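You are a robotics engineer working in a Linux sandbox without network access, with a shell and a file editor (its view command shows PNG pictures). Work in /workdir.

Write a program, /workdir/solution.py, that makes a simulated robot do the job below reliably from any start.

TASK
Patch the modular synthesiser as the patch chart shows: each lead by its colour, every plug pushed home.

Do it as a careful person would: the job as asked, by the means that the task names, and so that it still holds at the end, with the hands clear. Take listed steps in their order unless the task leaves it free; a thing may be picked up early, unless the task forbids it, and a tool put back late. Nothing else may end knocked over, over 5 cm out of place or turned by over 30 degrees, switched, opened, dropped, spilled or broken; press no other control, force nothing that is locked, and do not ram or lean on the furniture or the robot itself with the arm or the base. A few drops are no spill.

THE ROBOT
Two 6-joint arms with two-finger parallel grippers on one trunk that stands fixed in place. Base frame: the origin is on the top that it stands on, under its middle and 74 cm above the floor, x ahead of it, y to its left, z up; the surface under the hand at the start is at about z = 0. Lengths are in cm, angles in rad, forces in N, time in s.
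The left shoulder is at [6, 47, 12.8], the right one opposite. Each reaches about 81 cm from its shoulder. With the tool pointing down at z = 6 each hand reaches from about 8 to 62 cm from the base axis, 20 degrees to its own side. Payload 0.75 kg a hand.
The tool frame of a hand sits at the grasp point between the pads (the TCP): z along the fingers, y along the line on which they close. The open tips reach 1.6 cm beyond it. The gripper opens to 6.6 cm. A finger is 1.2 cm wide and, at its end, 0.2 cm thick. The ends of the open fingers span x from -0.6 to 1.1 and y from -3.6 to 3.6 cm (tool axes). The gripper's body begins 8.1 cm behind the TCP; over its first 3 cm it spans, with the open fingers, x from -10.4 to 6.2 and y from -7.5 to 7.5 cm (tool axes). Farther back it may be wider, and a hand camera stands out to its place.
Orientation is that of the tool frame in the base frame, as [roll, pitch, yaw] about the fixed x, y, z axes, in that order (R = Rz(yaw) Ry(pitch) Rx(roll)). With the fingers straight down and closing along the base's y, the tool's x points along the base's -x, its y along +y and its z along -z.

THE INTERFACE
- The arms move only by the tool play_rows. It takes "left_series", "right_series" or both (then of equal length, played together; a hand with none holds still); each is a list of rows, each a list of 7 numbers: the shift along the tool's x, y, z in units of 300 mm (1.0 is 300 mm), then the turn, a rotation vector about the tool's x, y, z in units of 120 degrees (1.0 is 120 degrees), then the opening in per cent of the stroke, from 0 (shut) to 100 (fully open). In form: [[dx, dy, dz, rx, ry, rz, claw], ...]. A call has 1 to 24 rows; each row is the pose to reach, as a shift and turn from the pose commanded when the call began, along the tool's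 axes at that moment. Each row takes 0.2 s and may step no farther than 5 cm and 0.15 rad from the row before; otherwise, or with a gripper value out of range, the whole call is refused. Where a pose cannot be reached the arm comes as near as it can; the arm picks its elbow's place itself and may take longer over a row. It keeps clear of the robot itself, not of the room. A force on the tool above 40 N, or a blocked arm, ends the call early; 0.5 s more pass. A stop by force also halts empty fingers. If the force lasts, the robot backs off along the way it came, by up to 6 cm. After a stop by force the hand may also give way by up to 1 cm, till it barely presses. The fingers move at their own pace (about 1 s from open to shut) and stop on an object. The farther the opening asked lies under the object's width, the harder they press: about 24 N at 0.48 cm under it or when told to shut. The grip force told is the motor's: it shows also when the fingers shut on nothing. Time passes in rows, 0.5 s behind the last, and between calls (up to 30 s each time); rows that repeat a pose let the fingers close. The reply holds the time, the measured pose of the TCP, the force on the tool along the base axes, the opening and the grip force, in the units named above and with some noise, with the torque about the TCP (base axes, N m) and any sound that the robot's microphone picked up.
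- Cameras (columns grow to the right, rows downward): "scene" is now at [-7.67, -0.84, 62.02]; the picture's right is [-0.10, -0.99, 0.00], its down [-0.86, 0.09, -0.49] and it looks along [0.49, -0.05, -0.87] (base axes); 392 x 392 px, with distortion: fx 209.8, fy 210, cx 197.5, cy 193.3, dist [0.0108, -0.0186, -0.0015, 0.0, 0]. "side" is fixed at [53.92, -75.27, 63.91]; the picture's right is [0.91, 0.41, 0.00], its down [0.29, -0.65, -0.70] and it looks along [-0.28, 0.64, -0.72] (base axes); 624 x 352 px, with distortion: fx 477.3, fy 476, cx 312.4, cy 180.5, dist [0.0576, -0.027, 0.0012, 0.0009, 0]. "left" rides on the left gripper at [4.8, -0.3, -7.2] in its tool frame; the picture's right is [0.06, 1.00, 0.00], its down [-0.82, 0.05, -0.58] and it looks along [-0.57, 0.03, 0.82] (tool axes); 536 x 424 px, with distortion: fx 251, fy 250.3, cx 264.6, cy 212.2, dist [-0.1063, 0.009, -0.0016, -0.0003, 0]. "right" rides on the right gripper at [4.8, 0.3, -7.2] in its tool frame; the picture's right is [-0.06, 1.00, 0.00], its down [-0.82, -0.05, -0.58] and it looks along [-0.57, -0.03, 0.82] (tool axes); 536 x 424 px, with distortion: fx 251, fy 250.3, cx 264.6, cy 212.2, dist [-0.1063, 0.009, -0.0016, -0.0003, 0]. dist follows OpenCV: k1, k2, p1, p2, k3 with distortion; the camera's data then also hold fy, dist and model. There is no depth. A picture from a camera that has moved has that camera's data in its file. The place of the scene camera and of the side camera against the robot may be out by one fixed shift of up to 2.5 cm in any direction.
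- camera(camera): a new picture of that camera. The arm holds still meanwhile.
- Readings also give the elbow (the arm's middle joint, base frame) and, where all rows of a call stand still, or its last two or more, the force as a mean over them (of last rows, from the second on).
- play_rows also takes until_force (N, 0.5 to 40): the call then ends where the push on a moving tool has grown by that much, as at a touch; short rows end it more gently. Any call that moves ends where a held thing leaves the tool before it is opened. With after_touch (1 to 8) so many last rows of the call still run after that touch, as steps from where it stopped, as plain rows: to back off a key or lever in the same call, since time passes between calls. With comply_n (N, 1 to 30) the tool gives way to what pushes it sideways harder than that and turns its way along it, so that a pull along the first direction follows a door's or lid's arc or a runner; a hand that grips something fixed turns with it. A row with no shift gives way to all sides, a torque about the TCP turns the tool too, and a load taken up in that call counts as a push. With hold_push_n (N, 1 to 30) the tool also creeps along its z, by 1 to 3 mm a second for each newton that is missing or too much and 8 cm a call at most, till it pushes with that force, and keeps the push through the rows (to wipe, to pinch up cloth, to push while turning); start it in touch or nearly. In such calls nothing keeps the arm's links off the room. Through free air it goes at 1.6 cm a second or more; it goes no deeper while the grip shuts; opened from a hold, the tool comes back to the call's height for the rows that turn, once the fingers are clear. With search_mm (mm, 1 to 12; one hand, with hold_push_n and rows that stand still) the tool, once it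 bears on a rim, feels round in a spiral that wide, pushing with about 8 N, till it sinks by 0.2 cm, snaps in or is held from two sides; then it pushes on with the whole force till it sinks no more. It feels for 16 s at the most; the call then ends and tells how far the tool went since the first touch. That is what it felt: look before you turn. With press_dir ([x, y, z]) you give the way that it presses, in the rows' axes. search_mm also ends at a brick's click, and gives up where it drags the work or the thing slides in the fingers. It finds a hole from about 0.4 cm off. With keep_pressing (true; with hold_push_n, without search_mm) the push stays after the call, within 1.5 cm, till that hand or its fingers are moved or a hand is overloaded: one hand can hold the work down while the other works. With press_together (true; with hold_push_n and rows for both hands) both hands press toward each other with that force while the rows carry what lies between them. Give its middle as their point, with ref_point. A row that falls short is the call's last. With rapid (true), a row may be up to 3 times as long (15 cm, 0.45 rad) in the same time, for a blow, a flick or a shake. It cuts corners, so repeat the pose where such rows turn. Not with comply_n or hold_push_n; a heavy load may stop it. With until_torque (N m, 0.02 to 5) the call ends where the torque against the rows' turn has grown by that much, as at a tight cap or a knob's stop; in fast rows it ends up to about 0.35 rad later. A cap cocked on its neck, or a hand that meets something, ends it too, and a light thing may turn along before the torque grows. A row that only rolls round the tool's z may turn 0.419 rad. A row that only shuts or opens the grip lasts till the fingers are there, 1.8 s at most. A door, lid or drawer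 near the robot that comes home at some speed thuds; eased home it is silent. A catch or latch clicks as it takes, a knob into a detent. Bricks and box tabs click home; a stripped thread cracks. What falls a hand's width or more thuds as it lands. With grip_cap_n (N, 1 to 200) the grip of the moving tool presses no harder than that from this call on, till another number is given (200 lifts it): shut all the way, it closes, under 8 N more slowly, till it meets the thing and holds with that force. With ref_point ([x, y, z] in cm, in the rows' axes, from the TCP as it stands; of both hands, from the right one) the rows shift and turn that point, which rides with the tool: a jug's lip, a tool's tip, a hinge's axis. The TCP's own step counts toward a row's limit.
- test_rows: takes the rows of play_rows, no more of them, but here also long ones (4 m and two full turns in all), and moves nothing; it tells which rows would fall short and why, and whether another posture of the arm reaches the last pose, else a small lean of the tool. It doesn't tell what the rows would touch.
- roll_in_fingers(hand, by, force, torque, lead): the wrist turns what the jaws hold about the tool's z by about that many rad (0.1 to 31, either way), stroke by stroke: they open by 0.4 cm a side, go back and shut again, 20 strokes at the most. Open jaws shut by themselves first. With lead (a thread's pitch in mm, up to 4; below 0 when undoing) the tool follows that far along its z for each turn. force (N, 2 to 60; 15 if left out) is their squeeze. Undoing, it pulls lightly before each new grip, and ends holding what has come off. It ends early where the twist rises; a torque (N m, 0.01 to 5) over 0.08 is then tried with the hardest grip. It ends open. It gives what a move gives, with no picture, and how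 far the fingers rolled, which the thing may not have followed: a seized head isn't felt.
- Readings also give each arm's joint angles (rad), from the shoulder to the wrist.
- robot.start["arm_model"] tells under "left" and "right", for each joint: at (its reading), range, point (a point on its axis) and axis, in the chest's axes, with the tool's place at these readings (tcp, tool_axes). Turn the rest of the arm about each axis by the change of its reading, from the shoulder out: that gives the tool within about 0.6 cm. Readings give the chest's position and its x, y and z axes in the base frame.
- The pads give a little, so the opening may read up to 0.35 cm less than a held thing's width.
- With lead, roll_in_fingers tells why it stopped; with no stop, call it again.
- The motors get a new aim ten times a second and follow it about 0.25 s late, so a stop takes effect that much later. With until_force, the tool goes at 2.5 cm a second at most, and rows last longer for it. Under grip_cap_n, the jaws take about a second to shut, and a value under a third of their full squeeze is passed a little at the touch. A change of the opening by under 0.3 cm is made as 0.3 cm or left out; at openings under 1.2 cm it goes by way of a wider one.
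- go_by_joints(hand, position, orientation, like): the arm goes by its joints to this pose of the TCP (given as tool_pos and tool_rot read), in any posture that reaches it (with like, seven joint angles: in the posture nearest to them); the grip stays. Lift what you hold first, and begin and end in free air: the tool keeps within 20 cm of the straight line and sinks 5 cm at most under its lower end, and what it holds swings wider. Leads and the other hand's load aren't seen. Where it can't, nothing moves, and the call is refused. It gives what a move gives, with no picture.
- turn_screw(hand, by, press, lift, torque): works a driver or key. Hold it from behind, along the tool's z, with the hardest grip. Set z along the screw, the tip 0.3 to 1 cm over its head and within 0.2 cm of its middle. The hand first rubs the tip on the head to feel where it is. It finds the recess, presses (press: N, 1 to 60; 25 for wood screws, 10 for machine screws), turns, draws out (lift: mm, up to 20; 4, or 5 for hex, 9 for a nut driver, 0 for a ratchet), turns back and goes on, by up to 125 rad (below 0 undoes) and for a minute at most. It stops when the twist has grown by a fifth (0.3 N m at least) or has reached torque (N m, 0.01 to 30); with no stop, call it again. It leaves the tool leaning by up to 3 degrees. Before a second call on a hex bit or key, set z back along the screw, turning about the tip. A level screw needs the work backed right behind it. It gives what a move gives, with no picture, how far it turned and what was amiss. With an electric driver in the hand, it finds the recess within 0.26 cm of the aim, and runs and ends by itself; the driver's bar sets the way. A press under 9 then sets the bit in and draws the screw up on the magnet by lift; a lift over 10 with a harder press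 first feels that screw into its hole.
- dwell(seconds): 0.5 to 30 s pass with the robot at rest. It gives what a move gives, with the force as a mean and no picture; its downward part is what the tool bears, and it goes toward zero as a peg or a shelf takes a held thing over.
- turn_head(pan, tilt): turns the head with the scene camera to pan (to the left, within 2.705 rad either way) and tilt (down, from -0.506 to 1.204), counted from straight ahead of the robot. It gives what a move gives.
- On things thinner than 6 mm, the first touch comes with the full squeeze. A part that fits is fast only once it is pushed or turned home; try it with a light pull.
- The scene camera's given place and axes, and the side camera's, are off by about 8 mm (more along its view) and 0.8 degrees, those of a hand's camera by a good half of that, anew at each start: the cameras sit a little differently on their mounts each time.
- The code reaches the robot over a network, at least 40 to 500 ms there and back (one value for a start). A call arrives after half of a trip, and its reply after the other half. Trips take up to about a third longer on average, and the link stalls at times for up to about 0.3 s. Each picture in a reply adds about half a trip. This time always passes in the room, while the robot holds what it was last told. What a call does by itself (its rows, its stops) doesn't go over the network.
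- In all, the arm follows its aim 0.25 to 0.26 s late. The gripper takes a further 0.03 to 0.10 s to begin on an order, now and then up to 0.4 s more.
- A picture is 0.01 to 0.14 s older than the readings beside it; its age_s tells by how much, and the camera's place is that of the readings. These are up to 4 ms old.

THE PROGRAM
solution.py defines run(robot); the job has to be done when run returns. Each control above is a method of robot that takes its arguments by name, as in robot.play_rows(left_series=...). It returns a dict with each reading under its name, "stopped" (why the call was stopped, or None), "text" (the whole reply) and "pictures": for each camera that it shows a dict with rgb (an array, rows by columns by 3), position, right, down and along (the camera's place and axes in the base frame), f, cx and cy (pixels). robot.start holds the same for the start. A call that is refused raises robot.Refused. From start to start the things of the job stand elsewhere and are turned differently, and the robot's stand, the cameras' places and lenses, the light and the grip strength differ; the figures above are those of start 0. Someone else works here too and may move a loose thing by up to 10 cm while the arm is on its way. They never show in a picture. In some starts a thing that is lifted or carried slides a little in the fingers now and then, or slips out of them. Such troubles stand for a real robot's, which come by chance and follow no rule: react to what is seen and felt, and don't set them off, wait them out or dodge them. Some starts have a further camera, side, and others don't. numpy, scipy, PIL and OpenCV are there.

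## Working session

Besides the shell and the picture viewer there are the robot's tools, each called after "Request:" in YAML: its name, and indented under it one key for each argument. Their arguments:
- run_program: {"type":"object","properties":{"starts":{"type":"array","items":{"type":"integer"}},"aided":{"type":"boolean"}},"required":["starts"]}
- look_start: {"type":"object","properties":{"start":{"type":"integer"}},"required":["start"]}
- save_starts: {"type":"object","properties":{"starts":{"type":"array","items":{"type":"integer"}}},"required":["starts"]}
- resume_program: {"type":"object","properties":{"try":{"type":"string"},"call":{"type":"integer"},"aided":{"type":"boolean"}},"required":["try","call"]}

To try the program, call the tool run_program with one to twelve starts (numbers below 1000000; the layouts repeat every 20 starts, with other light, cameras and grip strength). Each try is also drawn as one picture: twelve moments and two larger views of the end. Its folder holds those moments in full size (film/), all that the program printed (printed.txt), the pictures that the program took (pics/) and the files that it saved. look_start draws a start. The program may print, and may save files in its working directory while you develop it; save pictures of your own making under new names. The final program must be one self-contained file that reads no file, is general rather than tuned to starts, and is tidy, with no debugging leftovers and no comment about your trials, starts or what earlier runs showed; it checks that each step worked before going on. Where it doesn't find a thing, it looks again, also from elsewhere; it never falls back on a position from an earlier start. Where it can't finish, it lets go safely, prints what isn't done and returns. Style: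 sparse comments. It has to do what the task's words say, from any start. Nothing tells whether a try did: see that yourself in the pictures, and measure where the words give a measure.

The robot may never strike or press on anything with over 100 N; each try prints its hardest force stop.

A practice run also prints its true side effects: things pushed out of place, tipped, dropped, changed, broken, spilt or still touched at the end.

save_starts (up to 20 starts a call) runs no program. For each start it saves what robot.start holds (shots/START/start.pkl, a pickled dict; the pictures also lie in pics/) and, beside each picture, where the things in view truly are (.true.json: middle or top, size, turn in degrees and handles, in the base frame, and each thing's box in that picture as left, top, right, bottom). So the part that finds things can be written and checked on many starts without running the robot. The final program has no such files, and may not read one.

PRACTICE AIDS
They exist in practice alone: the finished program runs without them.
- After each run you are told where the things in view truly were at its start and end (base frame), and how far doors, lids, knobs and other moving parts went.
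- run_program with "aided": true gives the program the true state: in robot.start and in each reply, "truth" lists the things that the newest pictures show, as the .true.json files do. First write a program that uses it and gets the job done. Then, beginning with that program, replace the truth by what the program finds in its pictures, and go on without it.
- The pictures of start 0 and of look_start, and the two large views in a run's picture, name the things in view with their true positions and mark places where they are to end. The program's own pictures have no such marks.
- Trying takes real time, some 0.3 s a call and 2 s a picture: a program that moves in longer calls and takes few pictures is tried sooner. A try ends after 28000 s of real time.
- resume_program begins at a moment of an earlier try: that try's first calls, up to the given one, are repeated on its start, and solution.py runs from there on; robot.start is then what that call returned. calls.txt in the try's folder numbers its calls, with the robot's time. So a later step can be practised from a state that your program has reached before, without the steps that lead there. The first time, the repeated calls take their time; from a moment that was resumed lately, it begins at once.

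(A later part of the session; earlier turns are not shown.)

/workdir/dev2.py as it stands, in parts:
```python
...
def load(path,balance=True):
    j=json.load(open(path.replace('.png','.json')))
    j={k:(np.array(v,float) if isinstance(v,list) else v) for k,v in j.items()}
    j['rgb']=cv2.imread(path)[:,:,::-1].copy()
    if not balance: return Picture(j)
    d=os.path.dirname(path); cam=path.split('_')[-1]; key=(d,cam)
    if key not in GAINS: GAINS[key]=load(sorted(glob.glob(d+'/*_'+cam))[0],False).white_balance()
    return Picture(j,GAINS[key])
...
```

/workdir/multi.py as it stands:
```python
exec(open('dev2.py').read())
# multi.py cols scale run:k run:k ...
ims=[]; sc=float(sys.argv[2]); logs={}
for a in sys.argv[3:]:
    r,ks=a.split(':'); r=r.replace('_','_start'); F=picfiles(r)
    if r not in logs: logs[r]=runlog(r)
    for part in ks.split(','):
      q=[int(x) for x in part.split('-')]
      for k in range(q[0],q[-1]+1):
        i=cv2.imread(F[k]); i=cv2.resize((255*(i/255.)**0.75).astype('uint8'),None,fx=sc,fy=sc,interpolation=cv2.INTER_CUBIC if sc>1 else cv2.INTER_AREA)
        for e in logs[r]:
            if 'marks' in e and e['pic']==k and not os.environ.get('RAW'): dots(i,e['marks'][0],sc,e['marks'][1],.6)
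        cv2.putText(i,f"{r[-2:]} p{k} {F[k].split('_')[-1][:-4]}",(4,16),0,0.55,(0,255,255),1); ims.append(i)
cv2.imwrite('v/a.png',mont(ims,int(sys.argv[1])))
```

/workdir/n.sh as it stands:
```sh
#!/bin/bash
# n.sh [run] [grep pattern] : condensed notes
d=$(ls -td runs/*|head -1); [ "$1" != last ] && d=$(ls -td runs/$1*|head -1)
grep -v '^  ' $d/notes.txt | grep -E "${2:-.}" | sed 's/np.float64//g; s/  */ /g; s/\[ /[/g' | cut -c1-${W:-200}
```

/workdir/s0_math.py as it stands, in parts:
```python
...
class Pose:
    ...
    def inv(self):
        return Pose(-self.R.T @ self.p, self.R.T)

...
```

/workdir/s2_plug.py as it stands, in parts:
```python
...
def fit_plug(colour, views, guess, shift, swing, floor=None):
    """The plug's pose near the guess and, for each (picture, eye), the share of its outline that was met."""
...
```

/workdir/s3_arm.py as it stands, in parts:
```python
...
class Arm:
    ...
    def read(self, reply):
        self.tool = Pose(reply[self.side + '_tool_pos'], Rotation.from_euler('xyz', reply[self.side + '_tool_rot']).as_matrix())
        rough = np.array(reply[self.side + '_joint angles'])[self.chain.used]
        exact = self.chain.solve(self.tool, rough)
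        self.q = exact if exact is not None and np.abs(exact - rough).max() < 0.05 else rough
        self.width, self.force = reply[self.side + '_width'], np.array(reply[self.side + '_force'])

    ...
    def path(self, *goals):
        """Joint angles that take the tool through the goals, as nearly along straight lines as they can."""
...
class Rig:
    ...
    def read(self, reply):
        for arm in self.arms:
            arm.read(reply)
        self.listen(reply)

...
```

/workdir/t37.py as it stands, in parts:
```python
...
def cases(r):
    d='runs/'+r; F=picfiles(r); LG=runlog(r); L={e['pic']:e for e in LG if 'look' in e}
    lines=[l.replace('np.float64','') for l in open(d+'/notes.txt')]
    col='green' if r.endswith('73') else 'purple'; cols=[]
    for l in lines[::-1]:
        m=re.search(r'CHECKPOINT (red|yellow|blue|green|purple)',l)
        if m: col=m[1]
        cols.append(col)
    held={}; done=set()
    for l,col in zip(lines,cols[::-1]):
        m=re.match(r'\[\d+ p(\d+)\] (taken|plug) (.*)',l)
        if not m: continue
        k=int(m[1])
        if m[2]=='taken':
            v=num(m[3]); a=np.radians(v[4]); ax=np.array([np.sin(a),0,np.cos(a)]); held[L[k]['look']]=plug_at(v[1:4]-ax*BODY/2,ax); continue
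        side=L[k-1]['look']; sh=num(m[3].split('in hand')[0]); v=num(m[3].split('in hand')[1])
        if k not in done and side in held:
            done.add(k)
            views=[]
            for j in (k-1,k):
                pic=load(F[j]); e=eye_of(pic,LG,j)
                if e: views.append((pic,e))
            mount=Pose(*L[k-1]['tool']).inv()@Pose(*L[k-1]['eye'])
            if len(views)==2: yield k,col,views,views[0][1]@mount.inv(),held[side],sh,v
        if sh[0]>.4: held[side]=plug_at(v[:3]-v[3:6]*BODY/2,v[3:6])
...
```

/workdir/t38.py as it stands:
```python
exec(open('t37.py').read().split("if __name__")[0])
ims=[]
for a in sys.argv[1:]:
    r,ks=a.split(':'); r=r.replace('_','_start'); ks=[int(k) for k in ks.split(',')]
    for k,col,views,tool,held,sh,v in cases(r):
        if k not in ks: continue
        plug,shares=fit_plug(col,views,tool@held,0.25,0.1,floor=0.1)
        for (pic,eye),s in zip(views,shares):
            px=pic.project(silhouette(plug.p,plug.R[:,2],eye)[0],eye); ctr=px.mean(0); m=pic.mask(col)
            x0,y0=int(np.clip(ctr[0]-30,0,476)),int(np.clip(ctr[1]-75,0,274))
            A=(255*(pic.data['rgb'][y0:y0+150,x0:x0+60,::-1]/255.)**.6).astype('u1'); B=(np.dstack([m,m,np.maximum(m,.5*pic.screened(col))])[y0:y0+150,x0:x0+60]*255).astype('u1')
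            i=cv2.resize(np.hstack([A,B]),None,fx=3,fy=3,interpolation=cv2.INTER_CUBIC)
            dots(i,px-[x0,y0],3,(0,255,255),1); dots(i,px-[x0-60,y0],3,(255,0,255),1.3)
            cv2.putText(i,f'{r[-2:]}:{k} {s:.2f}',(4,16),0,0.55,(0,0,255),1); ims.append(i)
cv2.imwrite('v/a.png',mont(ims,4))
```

View /workdir/v/a.png

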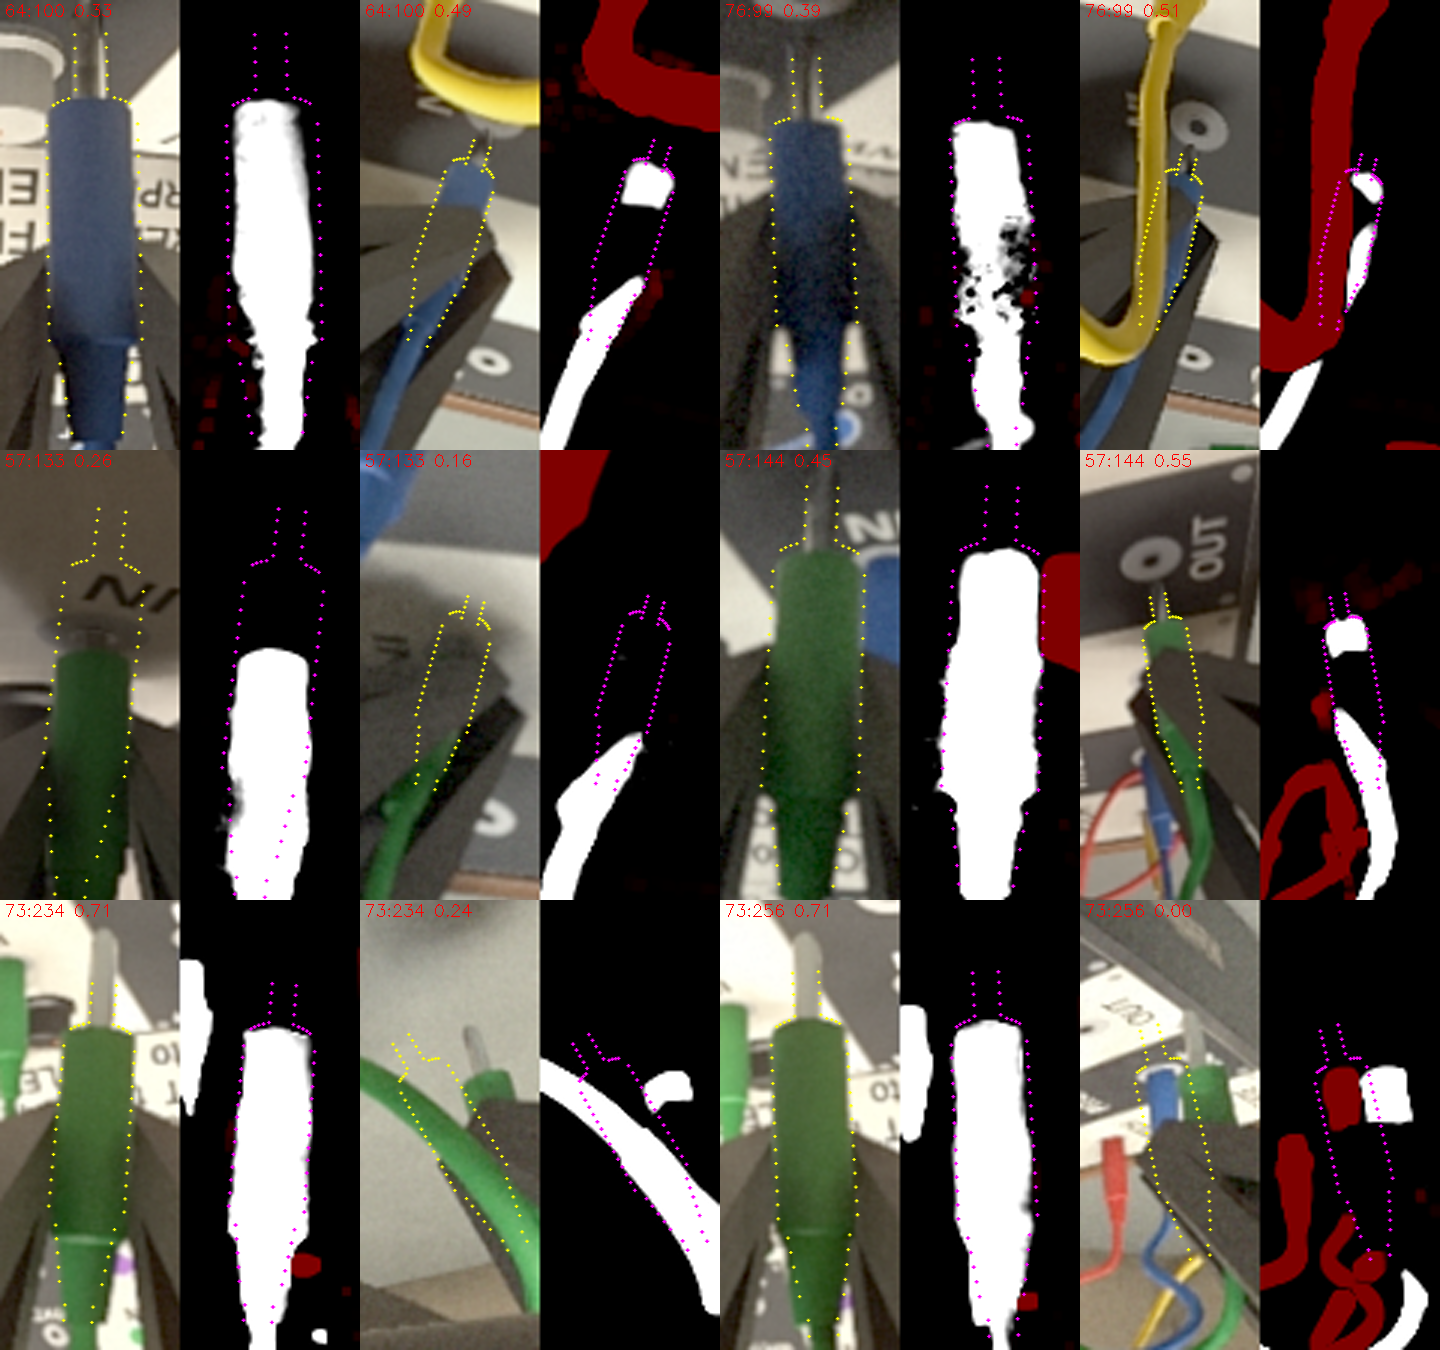

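```bash
cd /workdir && cat > t39.py <<'EOF'
exec(open('t37.py').read().split("if __name__")[0])
np.set_printoptions(precision=2)
def one(r):
    out=[]
    for k,col,views,tool,held,sh,v in cases(r):
        plug,shares=fit_plug(col,views,tool@held,0.25,0.1,floor=0.1)
        if shares[1]<.33 or shares[0]<.4:
            p2,s2=fit_plug(col,views,tool@held,0.7,0.2,floor=0.1)
            p3,s3=fit_plug(col,views[:1],tool@held,0.7,0.2,floor=0.1)
            out.append(f'  {k} {col[0]} {np.array(shares)} wide {np.array(s2)} d {p2.p-plug.p} {p2.R[:2,2]-plug.R[:2,2]} own {s3[0]:.2f} {p3.p-plug.p} z {plug.p[2]:.1f} held {(tool.inv()@plug).p}')
    return r,out
if __name__=='__main__':
  with Pool(2) as p:
    for r,out in p.map(one,[os.path.basename(d) for a in sys.argv[1:] for d in sorted(glob.glob(f'runs/{a}*'))]): print(r,*out,sep='\n')
EOF
time python3 t39.py 030
```

```text
030_start57
  47 r [0.82 0.3 ] wide [0.82 0.28] d [-0.    0.01 -0.  ] [-0.    0.01] own 0.88 [-0.07  0.16 -0.05] z 2.0 held [ 2.19 -0.04  1.92]
  49 r [0.78 0.26] wide [0.78 0.22] d [-0.01  0.01 -0.  ] [-0.    0.01] own 0.85 [-0.1   0.24 -0.07] z 2.5 held [ 2.18 -0.04  1.91]
  133 g [0.26 0.16] wide [0.69 0.3 ] d [ 0.15 -0.14  1.2 ] [0.08 0.02] own 0.60 [-0.03  0.32  1.05] z -0.8 held [2.62 0.26 1.84]
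  170 p [0.6  0.03] wide [0.7 0. ] d [-0.04 -0.1   0.1 ] [0.03 0.13] own 0.70 [-0.03 -0.1   0.1 ] z 3.8 held [1.69 0.04 2.29]
030_start58
  30 r [0.54 0.14] wide [0.63 0.32] d [ 0.1  -0.31  0.12] [ 0.   -0.02] own 0.72 [ 0.03 -0.07  0.08] z 4.0 held [1.63 0.01 1.92]
  58 y [0.69 0.26] wide [0.67 0.29] d [-0.    0.01  0.  ] [-0.    0.01] own 0.72 [-0.12  0.38 -0.15] z 3.4 held [1.99 0.04 1.68]
  127 g [0.8  0.26] wide [0.82 0.12] d [ 0.    0.06 -0.04] [-0.01 -0.02] own 0.87 [ 0.05  0.22 -0.1 ] z 5.1 held [1.65 0.01 1.69]
  159 p [0.89 0.24] wide [0.86 0.22] d [-0.  0. -0.] [-0.  0.] own 0.85 [-0.03  0.1  -0.01] z 1.9 held [2.1  0.07 1.71]
030_start59
  29 r [0.79 0.28] wide [0.83 0.28] d [ 0. -0. -0.] [-0.  0.] own 0.81 [-0.08  0.22 -0.01] z 5.5 held [ 1.93 -0.    1.85]
  85 b [0.75 0.23] wide [0.83 0.09] d [-0.09  0.29 -0.06] [-0.04  0.13] own 0.79 [-0.09  0.29 -0.05] z 1.6 held [1.81 0.01 1.7 ]
  149 p [0.76 0.27] wide [0.76 0.27] d [ 0. -0.  0.] [-0.  0.] own 0.78 [-0.1   0.24 -0.03] z 4.9 held [ 1.84 -0.02  1.86]
  151 p [0.73 0.32] wide [0.73 0.32] d [-0.  0. -0.] [-0.  0.] own 0.81 [-0.02  0.05 -0.  ] z 1.8 held [ 1.84 -0.01  1.86]
030_start64
  98 b [0.37 0.44] wide [0.33 0.46] d [ 0.01 -0.02 -0.01] [ 0.   -0.01] own 0.51 [-0.08  0.18  0.05] z 4.0 held [2.42 0.02 1.88]
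  100 b [0.33 0.49] wide [0.35 0.49] d [ 0. -0. -0.] [ 0. -0.] own 0.35 [ 0.    0.18 -0.05] z 2.2 held [2.34 0.08 1.77]
  135 g [0.55 0.31] wide [0.52 0.33] d [-0.  0.  0.] [-0.  0.] own 0.67 [ 0.03  0.34 -0.06] z 1.6 held [1.59 0.02 1.89]
  158 p [0.87 0.32] wide [0.87 0.32] d [ 0. -0. -0.] [-0.  0.] own 0.94 [ 0.02  0.14 -0.03] z 3.8 held [1.75 0.05 1.76]
030_start67
  31 r [0.8 0.3] wide [0.8  0.34] d [ 0.01 -0.01  0.  ] [ 0. -0.] own 0.78 [-0.09  0.19 -0.05] z 4.5 held [ 1.88 -0.03  1.64]
  33 r [0.78 0.3 ] wide [0.8  0.32] d [-0.    0.01 -0.  ] [-0.  0.] own 0.82 [-0.14  0.25 -0.07] z 1.9 held [ 1.9  -0.05  1.58]
  153 p [0.69 0.23] wide [0.69 0.23] d [-0. -0.  0.] [0. 0.] own 0.89 [0.01 0.05 0.03] z 2.0 held [1.86 0.04 1.85]
030_start68
  88 b [0.84 0.  ] wide [0.6  0.14] d [-0.15 -0.47  0.17] [-0.02 -0.06] own 0.81 [ 0.08  0.24 -0.09] z 1.9 held [1.47 0.06 2.22]
  90 b [0.72 0.  ] wide [0.56 0.03] d [-0.14 -0.46  0.1 ] [-0.06 -0.22] own 0.78 [ 0.15  0.48 -0.1 ] z 1.9 held [1.6  0.05 1.97]
  92 b [0.53 0.11] wide [0.55 0.  ] d [-0.13 -0.29  0.03] [-0.01 -0.01] own 0.68 [0.17 0.7  0.08] z 1.8 held [ 1.82 -0.01  1.75]
  113 b [0.78 0.3 ] wide [0.78 0.3 ] d [ 0. -0.  0.] [0. 0.] own 0.79 [-0.01 -0.03  0.04] z 1.9 held [1.9  0.04 2.15]
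  181 p [0.9  0.28] wide [0.9 0.3] d [ 0. -0. -0.] [ 0. -0.] own 0.92 [-0.1   0.24 -0.07] z 2.1 held [2.22 0.01 1.75]
030_start70
  162 p [0.91 0.26] wide [0.91 0.26] d [-0. -0. -0.] [-0. -0.] own 0.87 [0.01 0.02 0.01] z 3.7 held [2.09 0.05 2.04]
  170 p [0.82 0.32] wide [0.8  0.33] d [ 0.  0. -0.] [0. 0.] own 0.83 [ 0.07  0.22 -0.  ] z 3.2 held [1.88 0.11 1.7 ]
  177 p [0.91 0.32] wide [0.91 0.36] d [ 0.   -0.01  0.  ] [ 0.   -0.01] own 0.91 [-0.03  0.13 -0.03] z 1.9 held [2.41 0.05 1.57]
030_start72
  133 g [0.8  0.31] wide [0.78 0.26] d [-0.14  0.19 -0.06] [-0.04  0.05] own 0.81 [-0.19  0.26 -0.04] z 1.9 held [ 2.   -0.01  1.83]
  136 g [0.85 0.29] wide [0.87 0.26] d [ 0. -0.  0.] [0. 0.] own 0.66 [ 0.05  0.49 -0.22] z 3.7 held [2.51 0.08 2.33]
030_start73
  31 r [0.93 0.3 ] wide [0.93 0.3 ] d [0.01 0.   0.  ] [0. 0.] own 0.88 [-0.12  0.36 -0.12] z 3.6 held [2.23 0.   1.64]
  35 r [0.8 0.3] wide [0.8 0.3] d [-0.  0. -0.] [0. 0.] own 0.82 [-0.06  0.15 -0.03] z 2.3 held [ 2.24 -0.02  1.63]
  132 y [0.82 0.26] wide [0.84 0.26] d [ 0. -0.  0.] [ 0. -0.] own 0.84 [ 0.04 -0.08  0.05] z 1.8 held [1.98 0.07 2.09]
  179 b [0.62 0.32] wide [0.62 0.38] d [ 0.04 -0.1   0.02] [ 0.01 -0.03] own 0.64 [ 0.05 -0.12  0.05] z 2.1 held [ 2.25 -0.07  1.87]
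  234 g [0.71 0.24] wide [0.63 0.28] d [ 0.05  0.18 -0.05] [0.01 0.04] own 0.79 [-0.19 -0.71  0.26] z 5.0 held [1.35 0.04 2.72]
  256 g [0.71 0.  ] wide [0.56 0.3 ] d [-0.22 -0.71  0.29] [-0.03 -0.05] own 0.83 [-0.07 -0.25  0.12] z 4.4 held [ 1.9  -0.11  2.32]
  278 g [0.86 0.06] wide [0.71 0.06] d [-0.22  0.59 -0.07] [-0.05  0.14] own 0.82 [-0.12  0.33 -0.03] z 2.5 held [ 2.4  -0.01  1.75]
030_start75
  34 r [0.74 0.28] wide [0.72 0.44] d [ 0.06 -0.22  0.05] [ 0.02 -0.08] own 0.72 [-0.05  0.2  -0.02] z 5.0 held [2.08 0.   1.83]
030_start76
  55 y [0.66 0.  ] wide [0.66 0.06] d [-0.02  0.03  0.05] [-0.08  0.14] own 0.62 [-0.01  0.    0.03] z 4.3 held [ 1.39 -0.02  2.19]
  99 b [0.39 0.51] wide [0.46 0.49] d [-0. -0.  0.] [-0. -0.] own 0.41 [ 0.08 -0.01  0.03] z 1.9 held [1.64 0.02 1.81]
  106 b [0.86 0.33] wide [0.89 0.33] d [0. 0. 0.] [0. 0.] own 0.86 [ 0.02  0.39 -0.16] z 2.0 held [ 1.83 -0.    2.01]
  164 p [0.92 0.32] wide [0.92 0.34] d [-0. -0.  0.] [-0.  0.] own 0.85 [-0.22  0.39 -0.06] z 2.0 held [2.01 0.02 1.75]
030_start81
  66 y [0.89 0.31] wide [0.89 0.31] d [-0.  0. -0.] [-0. -0.] own 0.91 [-0.05  0.1  -0.02] z 2.0 held [ 1.71 -0.02  1.84]
  108 b [0.56 0.29] wide [0.64 0.27] d [-0.    0.01 -0.  ] [0.   0.01] own 0.49 [-0.1  -0.35  0.1 ] z 4.9 held [ 1.69 -0.01  2.27]
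  110 b [0.67 0.17] wide [0.69 0.31] d [-0.02 -0.07  0.03] [-0.01 -0.02] own 0.61 [-0.08 -0.31  0.13] z 1.9 held [1.64 0.04 2.27]
  112 b [0.62 0.3 ] wide [0.62 0.3 ] d [-0. -0.  0.] [-0. -0.] own 0.68 [ 0.07  0.28 -0.16] z 1.8 held [1.65 0.07 2.19]
  114 b [0.59 0.31] wide [0.59 0.3 ] d [0.   0.01 0.  ] [0.   0.02] own 0.52 [0.04 0.15 0.1 ] z 1.9 held [1.65 0.06 2.18]
  178 p [0.88 0.2 ] wide [0.85 0.2 ] d [0.04 0.15 0.01] [0.04 0.16] own 0.96 [ 0.06  0.23 -0.06] z 4.3 held [2.24 0.04 2.03]
  187 p [0.83 0.3 ] wide [0.83 0.3 ] d [ 0. -0.  0.] [ 0. -0.] own 0.89 [-0.06  0.15 -0.02] z 4.9 held [2.   0.02 1.58]
  189 p [0.67 0.24] wide [0.67 0.26] d [ 0.  0. -0.] [ 0. -0.] own 0.78 [-0.12  0.31 -0.11] z 1.8 held [2.   0.01 1.57]
real	0m48.788s
user	1m29.801s
sys	0m0.543s
```

```bash
cd /workdir && python3 t38.py 030_68:88,92 030_57:170 030_73:278 030_76:55 030_81:110; W=200 ./n.sh 030_start68 . | awk -F'[][ ]' '$3>="p84" && $3<="p99" && length($3)==3' | grep -v panel | cut -c1-200 | head -90
```

```text
[275 p84] proud blue (3, 0) -0.02 [0.84]
[275 p84] CHECKPOINT blue t 372.9
[275 p84] watch [10.25 -2.68 10.21] 45.55 55.0
[276 p84] TEXT ['stops so far: 1, the hardest at 40 N']
[277 p84] TEXT ['stops so far: 1, the hardest at 40 N']
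[277 p84] CHECKPOINT over (1, 1) t 379.6
[279 p86] plug [(0.8306572163522858), (0.08571428571428572)] in hand [1.39 0.06 2.32] [0.76 0.02 0.65] face [-8.87 -6.11 4.39] axis [0. -0.01] [([33.0, -3.8, 6.1], 1), ([26.4, 7.6, 10.5], 23)]
[280 p86] TEXT ['stops so far: 1, the hardest at 40 N']
[281 p86] TEXT ['stops so far: 1, the hardest at 40 N']
[282 p86] TEXT ['stops so far: 1, the hardest at 40 N']
[282 p86] lowered [-0.1 -0.04 -0.07]
[284 p88] plug [(0.8772194721816295), (0.0)] in hand [1.48 0.06 2.21] [0.83 0.02 0.55] face [-7.63 -4.21 1.88] axis [-0.03 -0.12] [([33.0, -3.8, 6.1], 1), ([28.4, 6.4, 8.0], 23)]
[284 p88] HOVER [-0.06 -0.27 0.49] 6.97 angle 56.45
[285 p88] TEXT ['stops so far: 1, the hardest at 40 N']
[286 p88] TEXT ['stops so far: 1, the hardest at 40 N']
[287 p88] TEXT ['stops so far: 1, the hardest at 40 N']
[287 p88] lowered [0.01 -0.1 -0.03]
[289 p90] plug [(0.7787505221050065), (0.14285714285714288)] in hand [1.61 0.05 1.99] [0.91 0.01 0.42] face [-7.67 -4.25 1.9 ] axis [-0.04 -0.14] [([33.0, -3.8, 6.1], 1), ([28.5, 6.4, 8.0], 16)]
[289 p90] HOVER [-0.11 -0.35 0.52] 8.57 angle 65.02
[290 p90] TEXT ['stops so far: 1, the hardest at 40 N']
[291 p90] TEXT ['stops so far: 1, the hardest at 40 N']
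[292 p90] TEXT ['stops so far: 1, the hardest at 40 N']
[292 p90] lowered [0.07 -0.05 -0.01]
[294 p92] plug [(0.4814275231271697), (0.1142857142857143)] in hand [1.81 0.01 1.76] [0.95 0. 0.3 ] face [-7.73 -4.17 1.81] axis [-0.03 -0.13] [([33.0, -3.8, 6.1], 1), ([28.7, 6.5, 8.0], 7)]
[294 p92] HOVER [-0.15 -0.26 0.42] 7.7 angle 72.55
[294 p92] SETBACK the plug sits badly in the fingers
[294 p92] CHECKPOINT blue t 394.1
[294 p92] watch [-7.81 2.91 12.41] -59.45 35.0
[295 p92] TEXT ['stops so far: 1, the hardest at 40 N']
[296 p92] TEXT ['stops so far: 1, the hardest at 40 N']
[296 p92] CHECKPOINT over (3, 0) t 400.3
[298 p94] proud blue (3, 0) 0.01 [0.94 0.95]
[299 p94] TEXT ['stops so far: 1, the hardest at 40 N']
[301 p96] proud blue (3, 0) -0.0 [0.88 0.97]
[302 p96] TEXT ['stops so far: 1, the hardest at 40 N']
[303 p96] TEXT ['stops so far: 1, the hardest at 40 N']
[303 p96] regripped 0.83
[304 p96] TEXT ['stops so far: 1, the hardest at 40 N']
[304 p96] pull [0.01 -0.02 0.01] [-0.6 -3.5 -1.6] 0.83
[305 p96] TEXT ['stops so far: 1, the hardest at 40 N']
[305 p96] pull [0. -0.01 0.01] [0.1 -3.7 -6.3] 0.83
[306 p96] TEXT ['stops so far: 1, the hardest at 40 N']
[306 p96] pull [-0.01 -0.01 0.07] [-0.5 -2.9 -8.3] 0.83
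[307 p96] TEXT ['stops so far: 1, the hardest at 40 N']
[307 p96] pull [0. 0.05 0.17] [-1.5 -1.1 -9.9] 0.83
[308 p96] TEXT ['stops so far: 1, the hardest at 40 N']
[308 p96] pull [0. 0.07 0.19] [-2.5 -1. -13.3] 0.83
[309 p96] TEXT ['stops so far: 1, the hardest at 40 N']
[309 p96] pull [0.06 0.12 0.31] [-0.7 2.4 -15.9] 0.83
[310 p96] TEXT ['heard: pop', 'stops so far: 1, the hardest at 40 N']
[310 p96] pull [0.47 0.54 2.58] [0.6 1.4 -2.6] 0.83
[311 p96] TEXT ['stops so far: 1, the hardest at 40 N']
[312 p96] TEXT ['stops so far: 1, the hardest at 40 N']
[312 p96] CHECKPOINT blue t 416.5
[313 p96] TEXT ['stops so far: 1, the hardest at 40 N']
[314 p96] TEXT ['stops so far: 1, the hardest at 40 N']
[315 p96] TEXT ['stops so far: 1, the hardest at 40 N']
[316 p96] TEXT ['stops so far: 1, the hardest at 40 N']
[316 p96] CHECKPOINT blue t 426.2
[317 p96] TEXT ['stops so far: 1, the hardest at 40 N']
[318 p97] hanging 0.24 [19.25 -0.43 20.71] [0.43 0.07 -0.9 ] 0.93 [([19.9, -6.4, 36.8], 39), ([19.0, -0.7, 20.8], 24)]
[320 p98] hanging 0.24 [19.23 -0.4 20.75] [0.43 0.06 -0.9 ] 0.93 [([19.9, -6.4, 36.8], 39), ([19.0, -0.7, 20.8], 24)]
[321 p98] TEXT ['stops so far: 1, the hardest at 40 N']
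[322 p99] hanging 0.36 [19.06 -0.65 21.13] [0.46 0.02 -0.89] 0.83 [([19.9, -6.4, 36.7], 39), ([19.0, -0.7, 20.8], 24)]
```

View /workdir/v/a.png

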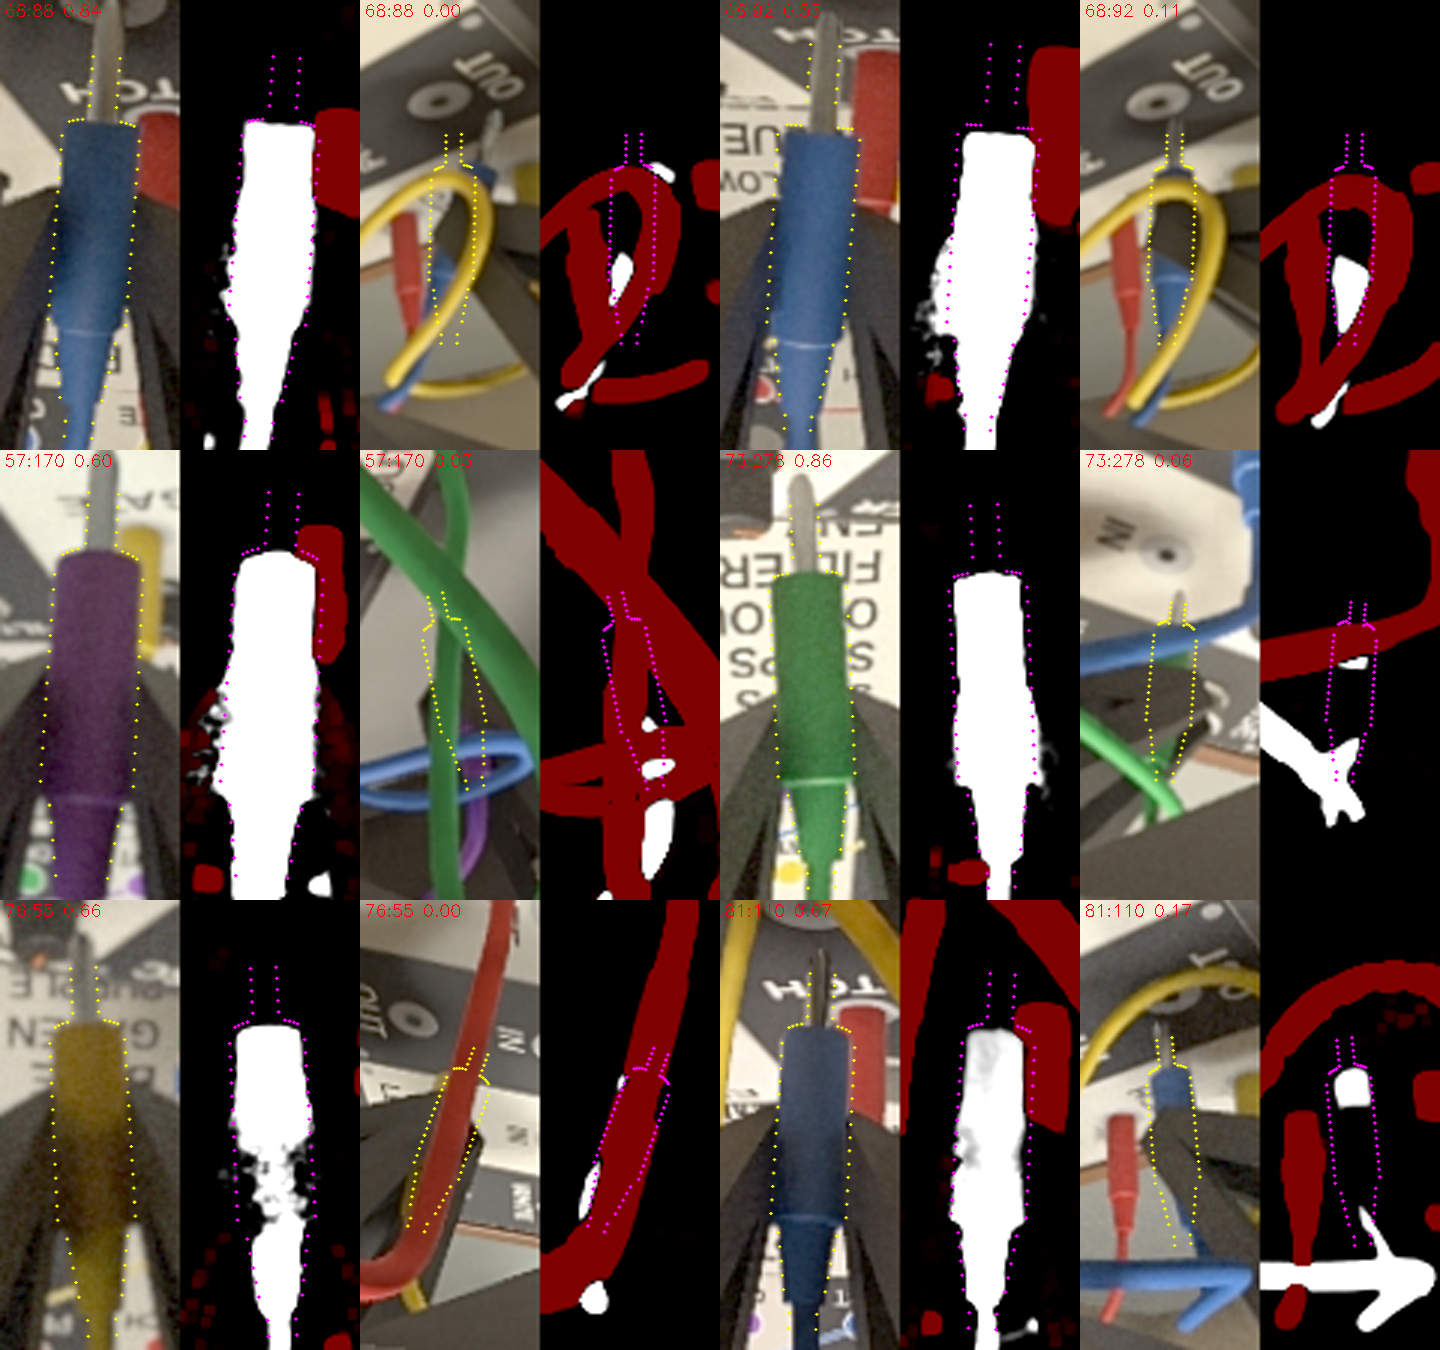

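```bash
cd /workdir && W=200 ./n.sh 030_start68 . | grep -n -m1 -B14 -A12 'stopped\|cut short' | cut -c1-220
```

```text
211-[211 p65] push [0.07 -0.02 -1.06] [-4.3 5. 14.1] 0.83
212-[212 p65] TEXT ['heard: snap']
213-[212 p65] push [0.08 0.06 -1.44] [2.7 -0.8 7.6] 0.83
214-[213 p65] push [0.08 0.01 -1.49] [-2.6 6.5 17.5] 0.83
215-[217 p66] panel left 319 0.76 [32.99 -1.52 5.02]
216-[217 p66] proud yellow (0, 1) -0.01 [0.98]
217-[217 p66] CHECKPOINT yellow t 293.5
218-[219 p67] synth 200 0.97 [32.98 -0.92 4.61]
219-[219 p67] chart 498 1.0 [46.05 -11.69 0.23]
220-[221 p68] lying [27.68 30.06 1.14] [-0.87 -0.49 -0.01] [[(0.46)], [(0.96)]]
221-[221 p68] lying [29.43 27.02 0.85] [-0.87 -0.49 -0.01] [[(0.5)], [(1.0)]]
222-[221 p68] pinch left 1 0
223-[223 p69] closer [29.55 27.01 0.43] [-0.88 -0.48 -0.01] 1.0
224-[225 p70] closer [29.55 26.96 0.22] [-0.88 -0.48 -0.01] 0.95
225:[227 p70] TEXT ['stops so far: 1, the hardest at 40 N', 'stopped in row 1 (left hand): the force on the tool passed its limit at 40 N (the readings are from after the stop); the commanded pose is now 
226-[227 p70] SETBACK a move was cut short: stopped in row 1 (left hand): the force on the tool passed its limit at 40 N (the readings are from after the stop); the commanded pose is now the measured one
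227-[227 p70] CHECKPOINT blue t 310.8
228-[228 p70] TEXT ['stops so far: 1, the hardest at 40 N']
229-[229 p70] TEXT ['stops so far: 1, the hardest at 40 N']
230-[230 p70] TEXT ['stops so far: 1, the hardest at 40 N']
231-[231 p71] hanging 0.24 [24.19 0.86 19.28] [0.12 -0.09 -0.99] 0.67 [([23.3, 1.3, 17.9], 20), ([19.8, 5.8, 36.7], 71)]
232-[233 p72] hanging 0.24 [22.78 -0.07 18.04] [0.08 -0.08 -0.99] 0.76 [([21.6, -0.2, 17.3], 12), ([19.8, 5.8, 36.7], 71)]
233-[235 p73] hanging 0.24 [21.8 -0.72 17.72] [0.08 -0.08 -0.99] 0.92 [([20.6, -0.9, 17.2], 9), ([19.8, 5.7, 36.8], 71)]
234-[237 p74] hanging 0.24 [21.8 -0.71 17.75] [0.07 -0.09 -0.99] 0.94 [([20.6, -0.9, 17.2], 9), ([19.8, 5.7, 36.8], 71)]
235-[238 p74] TEXT ['stops so far: 1, the hardest at 40 N']
236-[239 p75] hanging 0.36 [21.14 0.06 18.15] [0.07 -0.01 -1. ] 0.84 [([20.6, -0.9, 17.2], 9), ([19.8, 5.7, 36.8], 71)]
237-[241 p76] hanging 0.36 [21.12 0.02 18.16] [0.06 -0.02 -1. ] 0.85 [([20.6, -0.9, 17.2], 9), ([19.8, 5.7, 36.8], 71)]
```

```bash
cd /workdir && python3 - <<'EOF'
import pickle,numpy as np
np.set_printoptions(precision=2,suppress=True,linewidth=200)
L=pickle.load(open('runs/030_start68/log.pkl','rb'))
for e in L:
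    if 'force' in e and 222<=e['call']<=229: print(e['call'],e['side'],e['p'],e['force'],e['width'],e['aim']-e['q'])
EOF
sed -n 224,232p runs/030_start68/calls.txt | cut -c1-400; grep -h 'pinched' runs/030*/notes.txt | sed 's/np.float64//g' | awk '{$1="";$2=""; print}' | head -70; python3 multi.py 2 1.3 030_68:69,70
```

```text
222 left [29.92 27.27  7.47] [ 1.4 -0.7  3. ] 2.81 [-0.    0.01  0.01 -0.01 -0.    0.01]
224 left [29.87 27.1   3.54] [-0.9  1.2  2. ] 2.81 [-0.    0.01  0.01 -0.   -0.   -0.01]
226 left [29.9  27.01  1.58] [ 0.5 -0.1 13.4] 2.84 [-0.    0.01  0.01 -0.   -0.01  0.  ]
227 left [29.55 27.63  1.57] [-1.6  1.4  2.5] 0.85 [0. 0. 0. 0. 0. 0.]
228 left [23.71 12.21 43.44] [-2.1  4.3 -5.7] 0.81 [-0.01  0.   -0.01  0.01 -0.01 -0.  ]
229 left [23.71 12.2  43.45] [-2.3  5.5 -6.4] 0.81 [-0.01  0.   -0.01  0.01 -0.01 -0.  ]
224 307.8 s play_rows
225 307.9 s camera
226 309.8 s play_rows
227 310.8 s play_rows
228 316.2 s play_rows
229 317.0 s play_rows
230 319.8 s play_rows
231 319.9 s camera
232 321.1 s dwell
  pinched 0.81 [0.1 2.6 0.3] [0.14 0.1 0.38]
  pinched 0.81 [0.1 0.3 0.5] [0.19 0.01 0.32]
  pinched 0.85 [-2.8 2.8 14.5] [-0.01 0.14 0.22]
  pinched 0.81 [-0.1 -1. 2.2] [-0.06 0. 0.26]
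  pinched 0.83 [-1.8 3.7 11.4] [-0.07 0.11 0.27]
  pinched 0.8 [-1.6 1.9 10.5] [-0.02 -0.03 0.12]
  pinched 0.8 [ 0.2 -0.1 7.4] [0.03 0.44 0.45]
  pinched 0.8 [-2.1 -0.7 7.2] [ 0.08 -0.13 0.2 ]
  pinched 0.8 [-1. -3.2 13.3] [ 0.15 -0.35 0.19]
  pinched 0.8 [1.3 1. 7. ] [0.43 0.72 0.15]
  pinched 0.82 [-4.2 12.7 18.3] [-0.38 0.42 0.25]
  pinched 0.83 [-2.1 -1.5 0. ] [-0.02 0.08 0.44]
  pinched 0.83 [-6.4 -1.7 18.2] [-0.66 -0.93 0.25]
  pinched 0.83 [-6.1 -0.2 16.5] [-0.54 0.66 0.33]
  pinched 0.82 [-0.4 0.3 6.2] [0.08 0.11 0.13]
  pinched 0.81 [ 0.7 -2.2 4.9] [ 0.01 -0.06 -0. ]
  pinched 0.81 [0.6 0.4 5.9] [-0.02 0.02 0.02]
  pinched 0.83 [-1.3 2.8 8.8] [0.14 0.12 0.05]
  pinched 0.81 [-0.9 -5.1 14.2] [ 0.13 -0.6 0.17]
  pinched 0.83 [ 1.2 -0.4 4.6] [ 0. -0.02 0.03]
  pinched 0.81 [0.5 0.7 0.1] [0.01 0.02 0.3 ]
  pinched 0.81 [-0.8 -4.3 15.9] [ 0.03 -0.25 0.07]
  pinched 0.81 [-0.7 -1.7 8. ] [-0. -0.5 0.25]
  pinched 0.81 [-1.5 -7.8 14.4] [ 0.46 -0.58 0.2 ]
  pinched 0.81 [-0.4 -1.2 6.7] [-0.19 -0.53 0.26]
  pinched 0.81 [-2.2 5.1 12.9] [-0.19 0.23 0.1 ]
  pinched 0.83 [ -1.5 -11.9 23.7] [ 0.22 -0.71 0.22]
  pinched 0.81 [-3.4 -5. 14.5] [ 0.05 -0.61 0.17]
  pinched 0.81 [-1.1 1.6 6. ] [0.02 0.2 0.15]
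  pinched 0.86 [-1.2 -2. 8.3] [ 0.15 -0.34 0.3 ]
  pinched 0.82 [ 1.4 -4.8 9.9] [ 0.37 -0.4 0.16]
  pinched 0.82 [0.9 5.4 8. ] [0.33 0.75 0.24]
  pinched 0.86 [-3. -7.9 17.5] [ 0.09 -0.74 0.15]
  pinched 0.82 [-1.9 2.8 9.4] [0.22 0.34 0.26]
  pinched 0.82 [-1.3 5.6 8.3] [0.23 0.53 0.09]
  pinched 0.82 [0.3 1.4 1.3] [-0.11 0.1 0.56]
  pinched 0.82 [-2.7 3.7 11.3] [-0.02 0.54 0.18]
  pinched 0.82 [-3.5 3. 8.9] [-0.23 0.75 0.31]
  pinched 0.82 [2.4 1.1 6.2] [0.24 0.44 0.14]
  pinched 0.81 [-3.1 4.2 17. ] [0.01 0.2 0.33]
  pinched 0.81 [0.1 1.6 6.3] [0.01 0.35 0.16]
  pinched 0.84 [-0.6 1.3 -0.2] [ 0.03 -0.03 0.54]
  pinched 0.84 [1.1 1.3 4.7] [ 0.09 -0.02 0.12]
  pinched 0.81 [-1.3 1.2 0.6] [-0.01 -0.14 0.36]
  pinched 0.81 [-1.2 3.2 7.3] [0.06 0.41 0.15]
  pinched 0.84 [0.2 5.7 6.2] [-0.44 0.48 0.18]
  pinched 0.84 [-1. -3.7 8.5] [-0.1 -0.17 0.34]
  pinched 0.82 [ 0.2 -3.4 7.3] [-0.04 -0.01 0.03]
  pinched 0.85 [ 0.1 -1.7 13.4] [ 0. -0.33 0.23]
  pinched 0.84 [ 2.1 -1.7 7.3] [ 0.39 -0.22 0.37]
  pinched 0.83 [-2.9 -3.6 12.3] [-0.23 -0.24 0.17]
  pinched 0.84 [ 0.1 -1.5 4.3] [ 0.09 0.01 -0.02]
  pinched 0.84 [0.5 2.2 7.3] [ 0.02 0.02 -0. ]
  pinched 0.83 [-1.4 2.2 9.6] [-0. 0.21 0.26]
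  pinched 0.85 [-1.3 10.2 22.2] [0.24 0.67 0.14]
  pinched 0.8 [-1. 3.8 6.9] [-0.12 0.45 0.3 ]
  pinched 0.85 [-1.8 5.1 13.7] [0.37 0.79 0.17]
  pinched 0.8 [0.4 1.7 6.2] [0.04 0.5 0.26]
  pinched 0.8 [-5.4 5.2 7.7] [0.14 0.45 0.16]
  pinched 0.84 [ 0.3 -0.8 -0.1] [-0.09 -0.16 0.77]
  pinched 0.82 [-3.4 0. 9.9] [-0.15 0.36 0.29]
  pinched 0.84 [-2.2 4.8 0.7] [-0.03 -0.08 0.99]
  pinched 0.82 [-1.2 1.7 7.6] [-0.01 0.68 0.28]
  pinched 0.82 [ 2.7 -4.8 8.7] [-0.1 -0.9 0.56]
```

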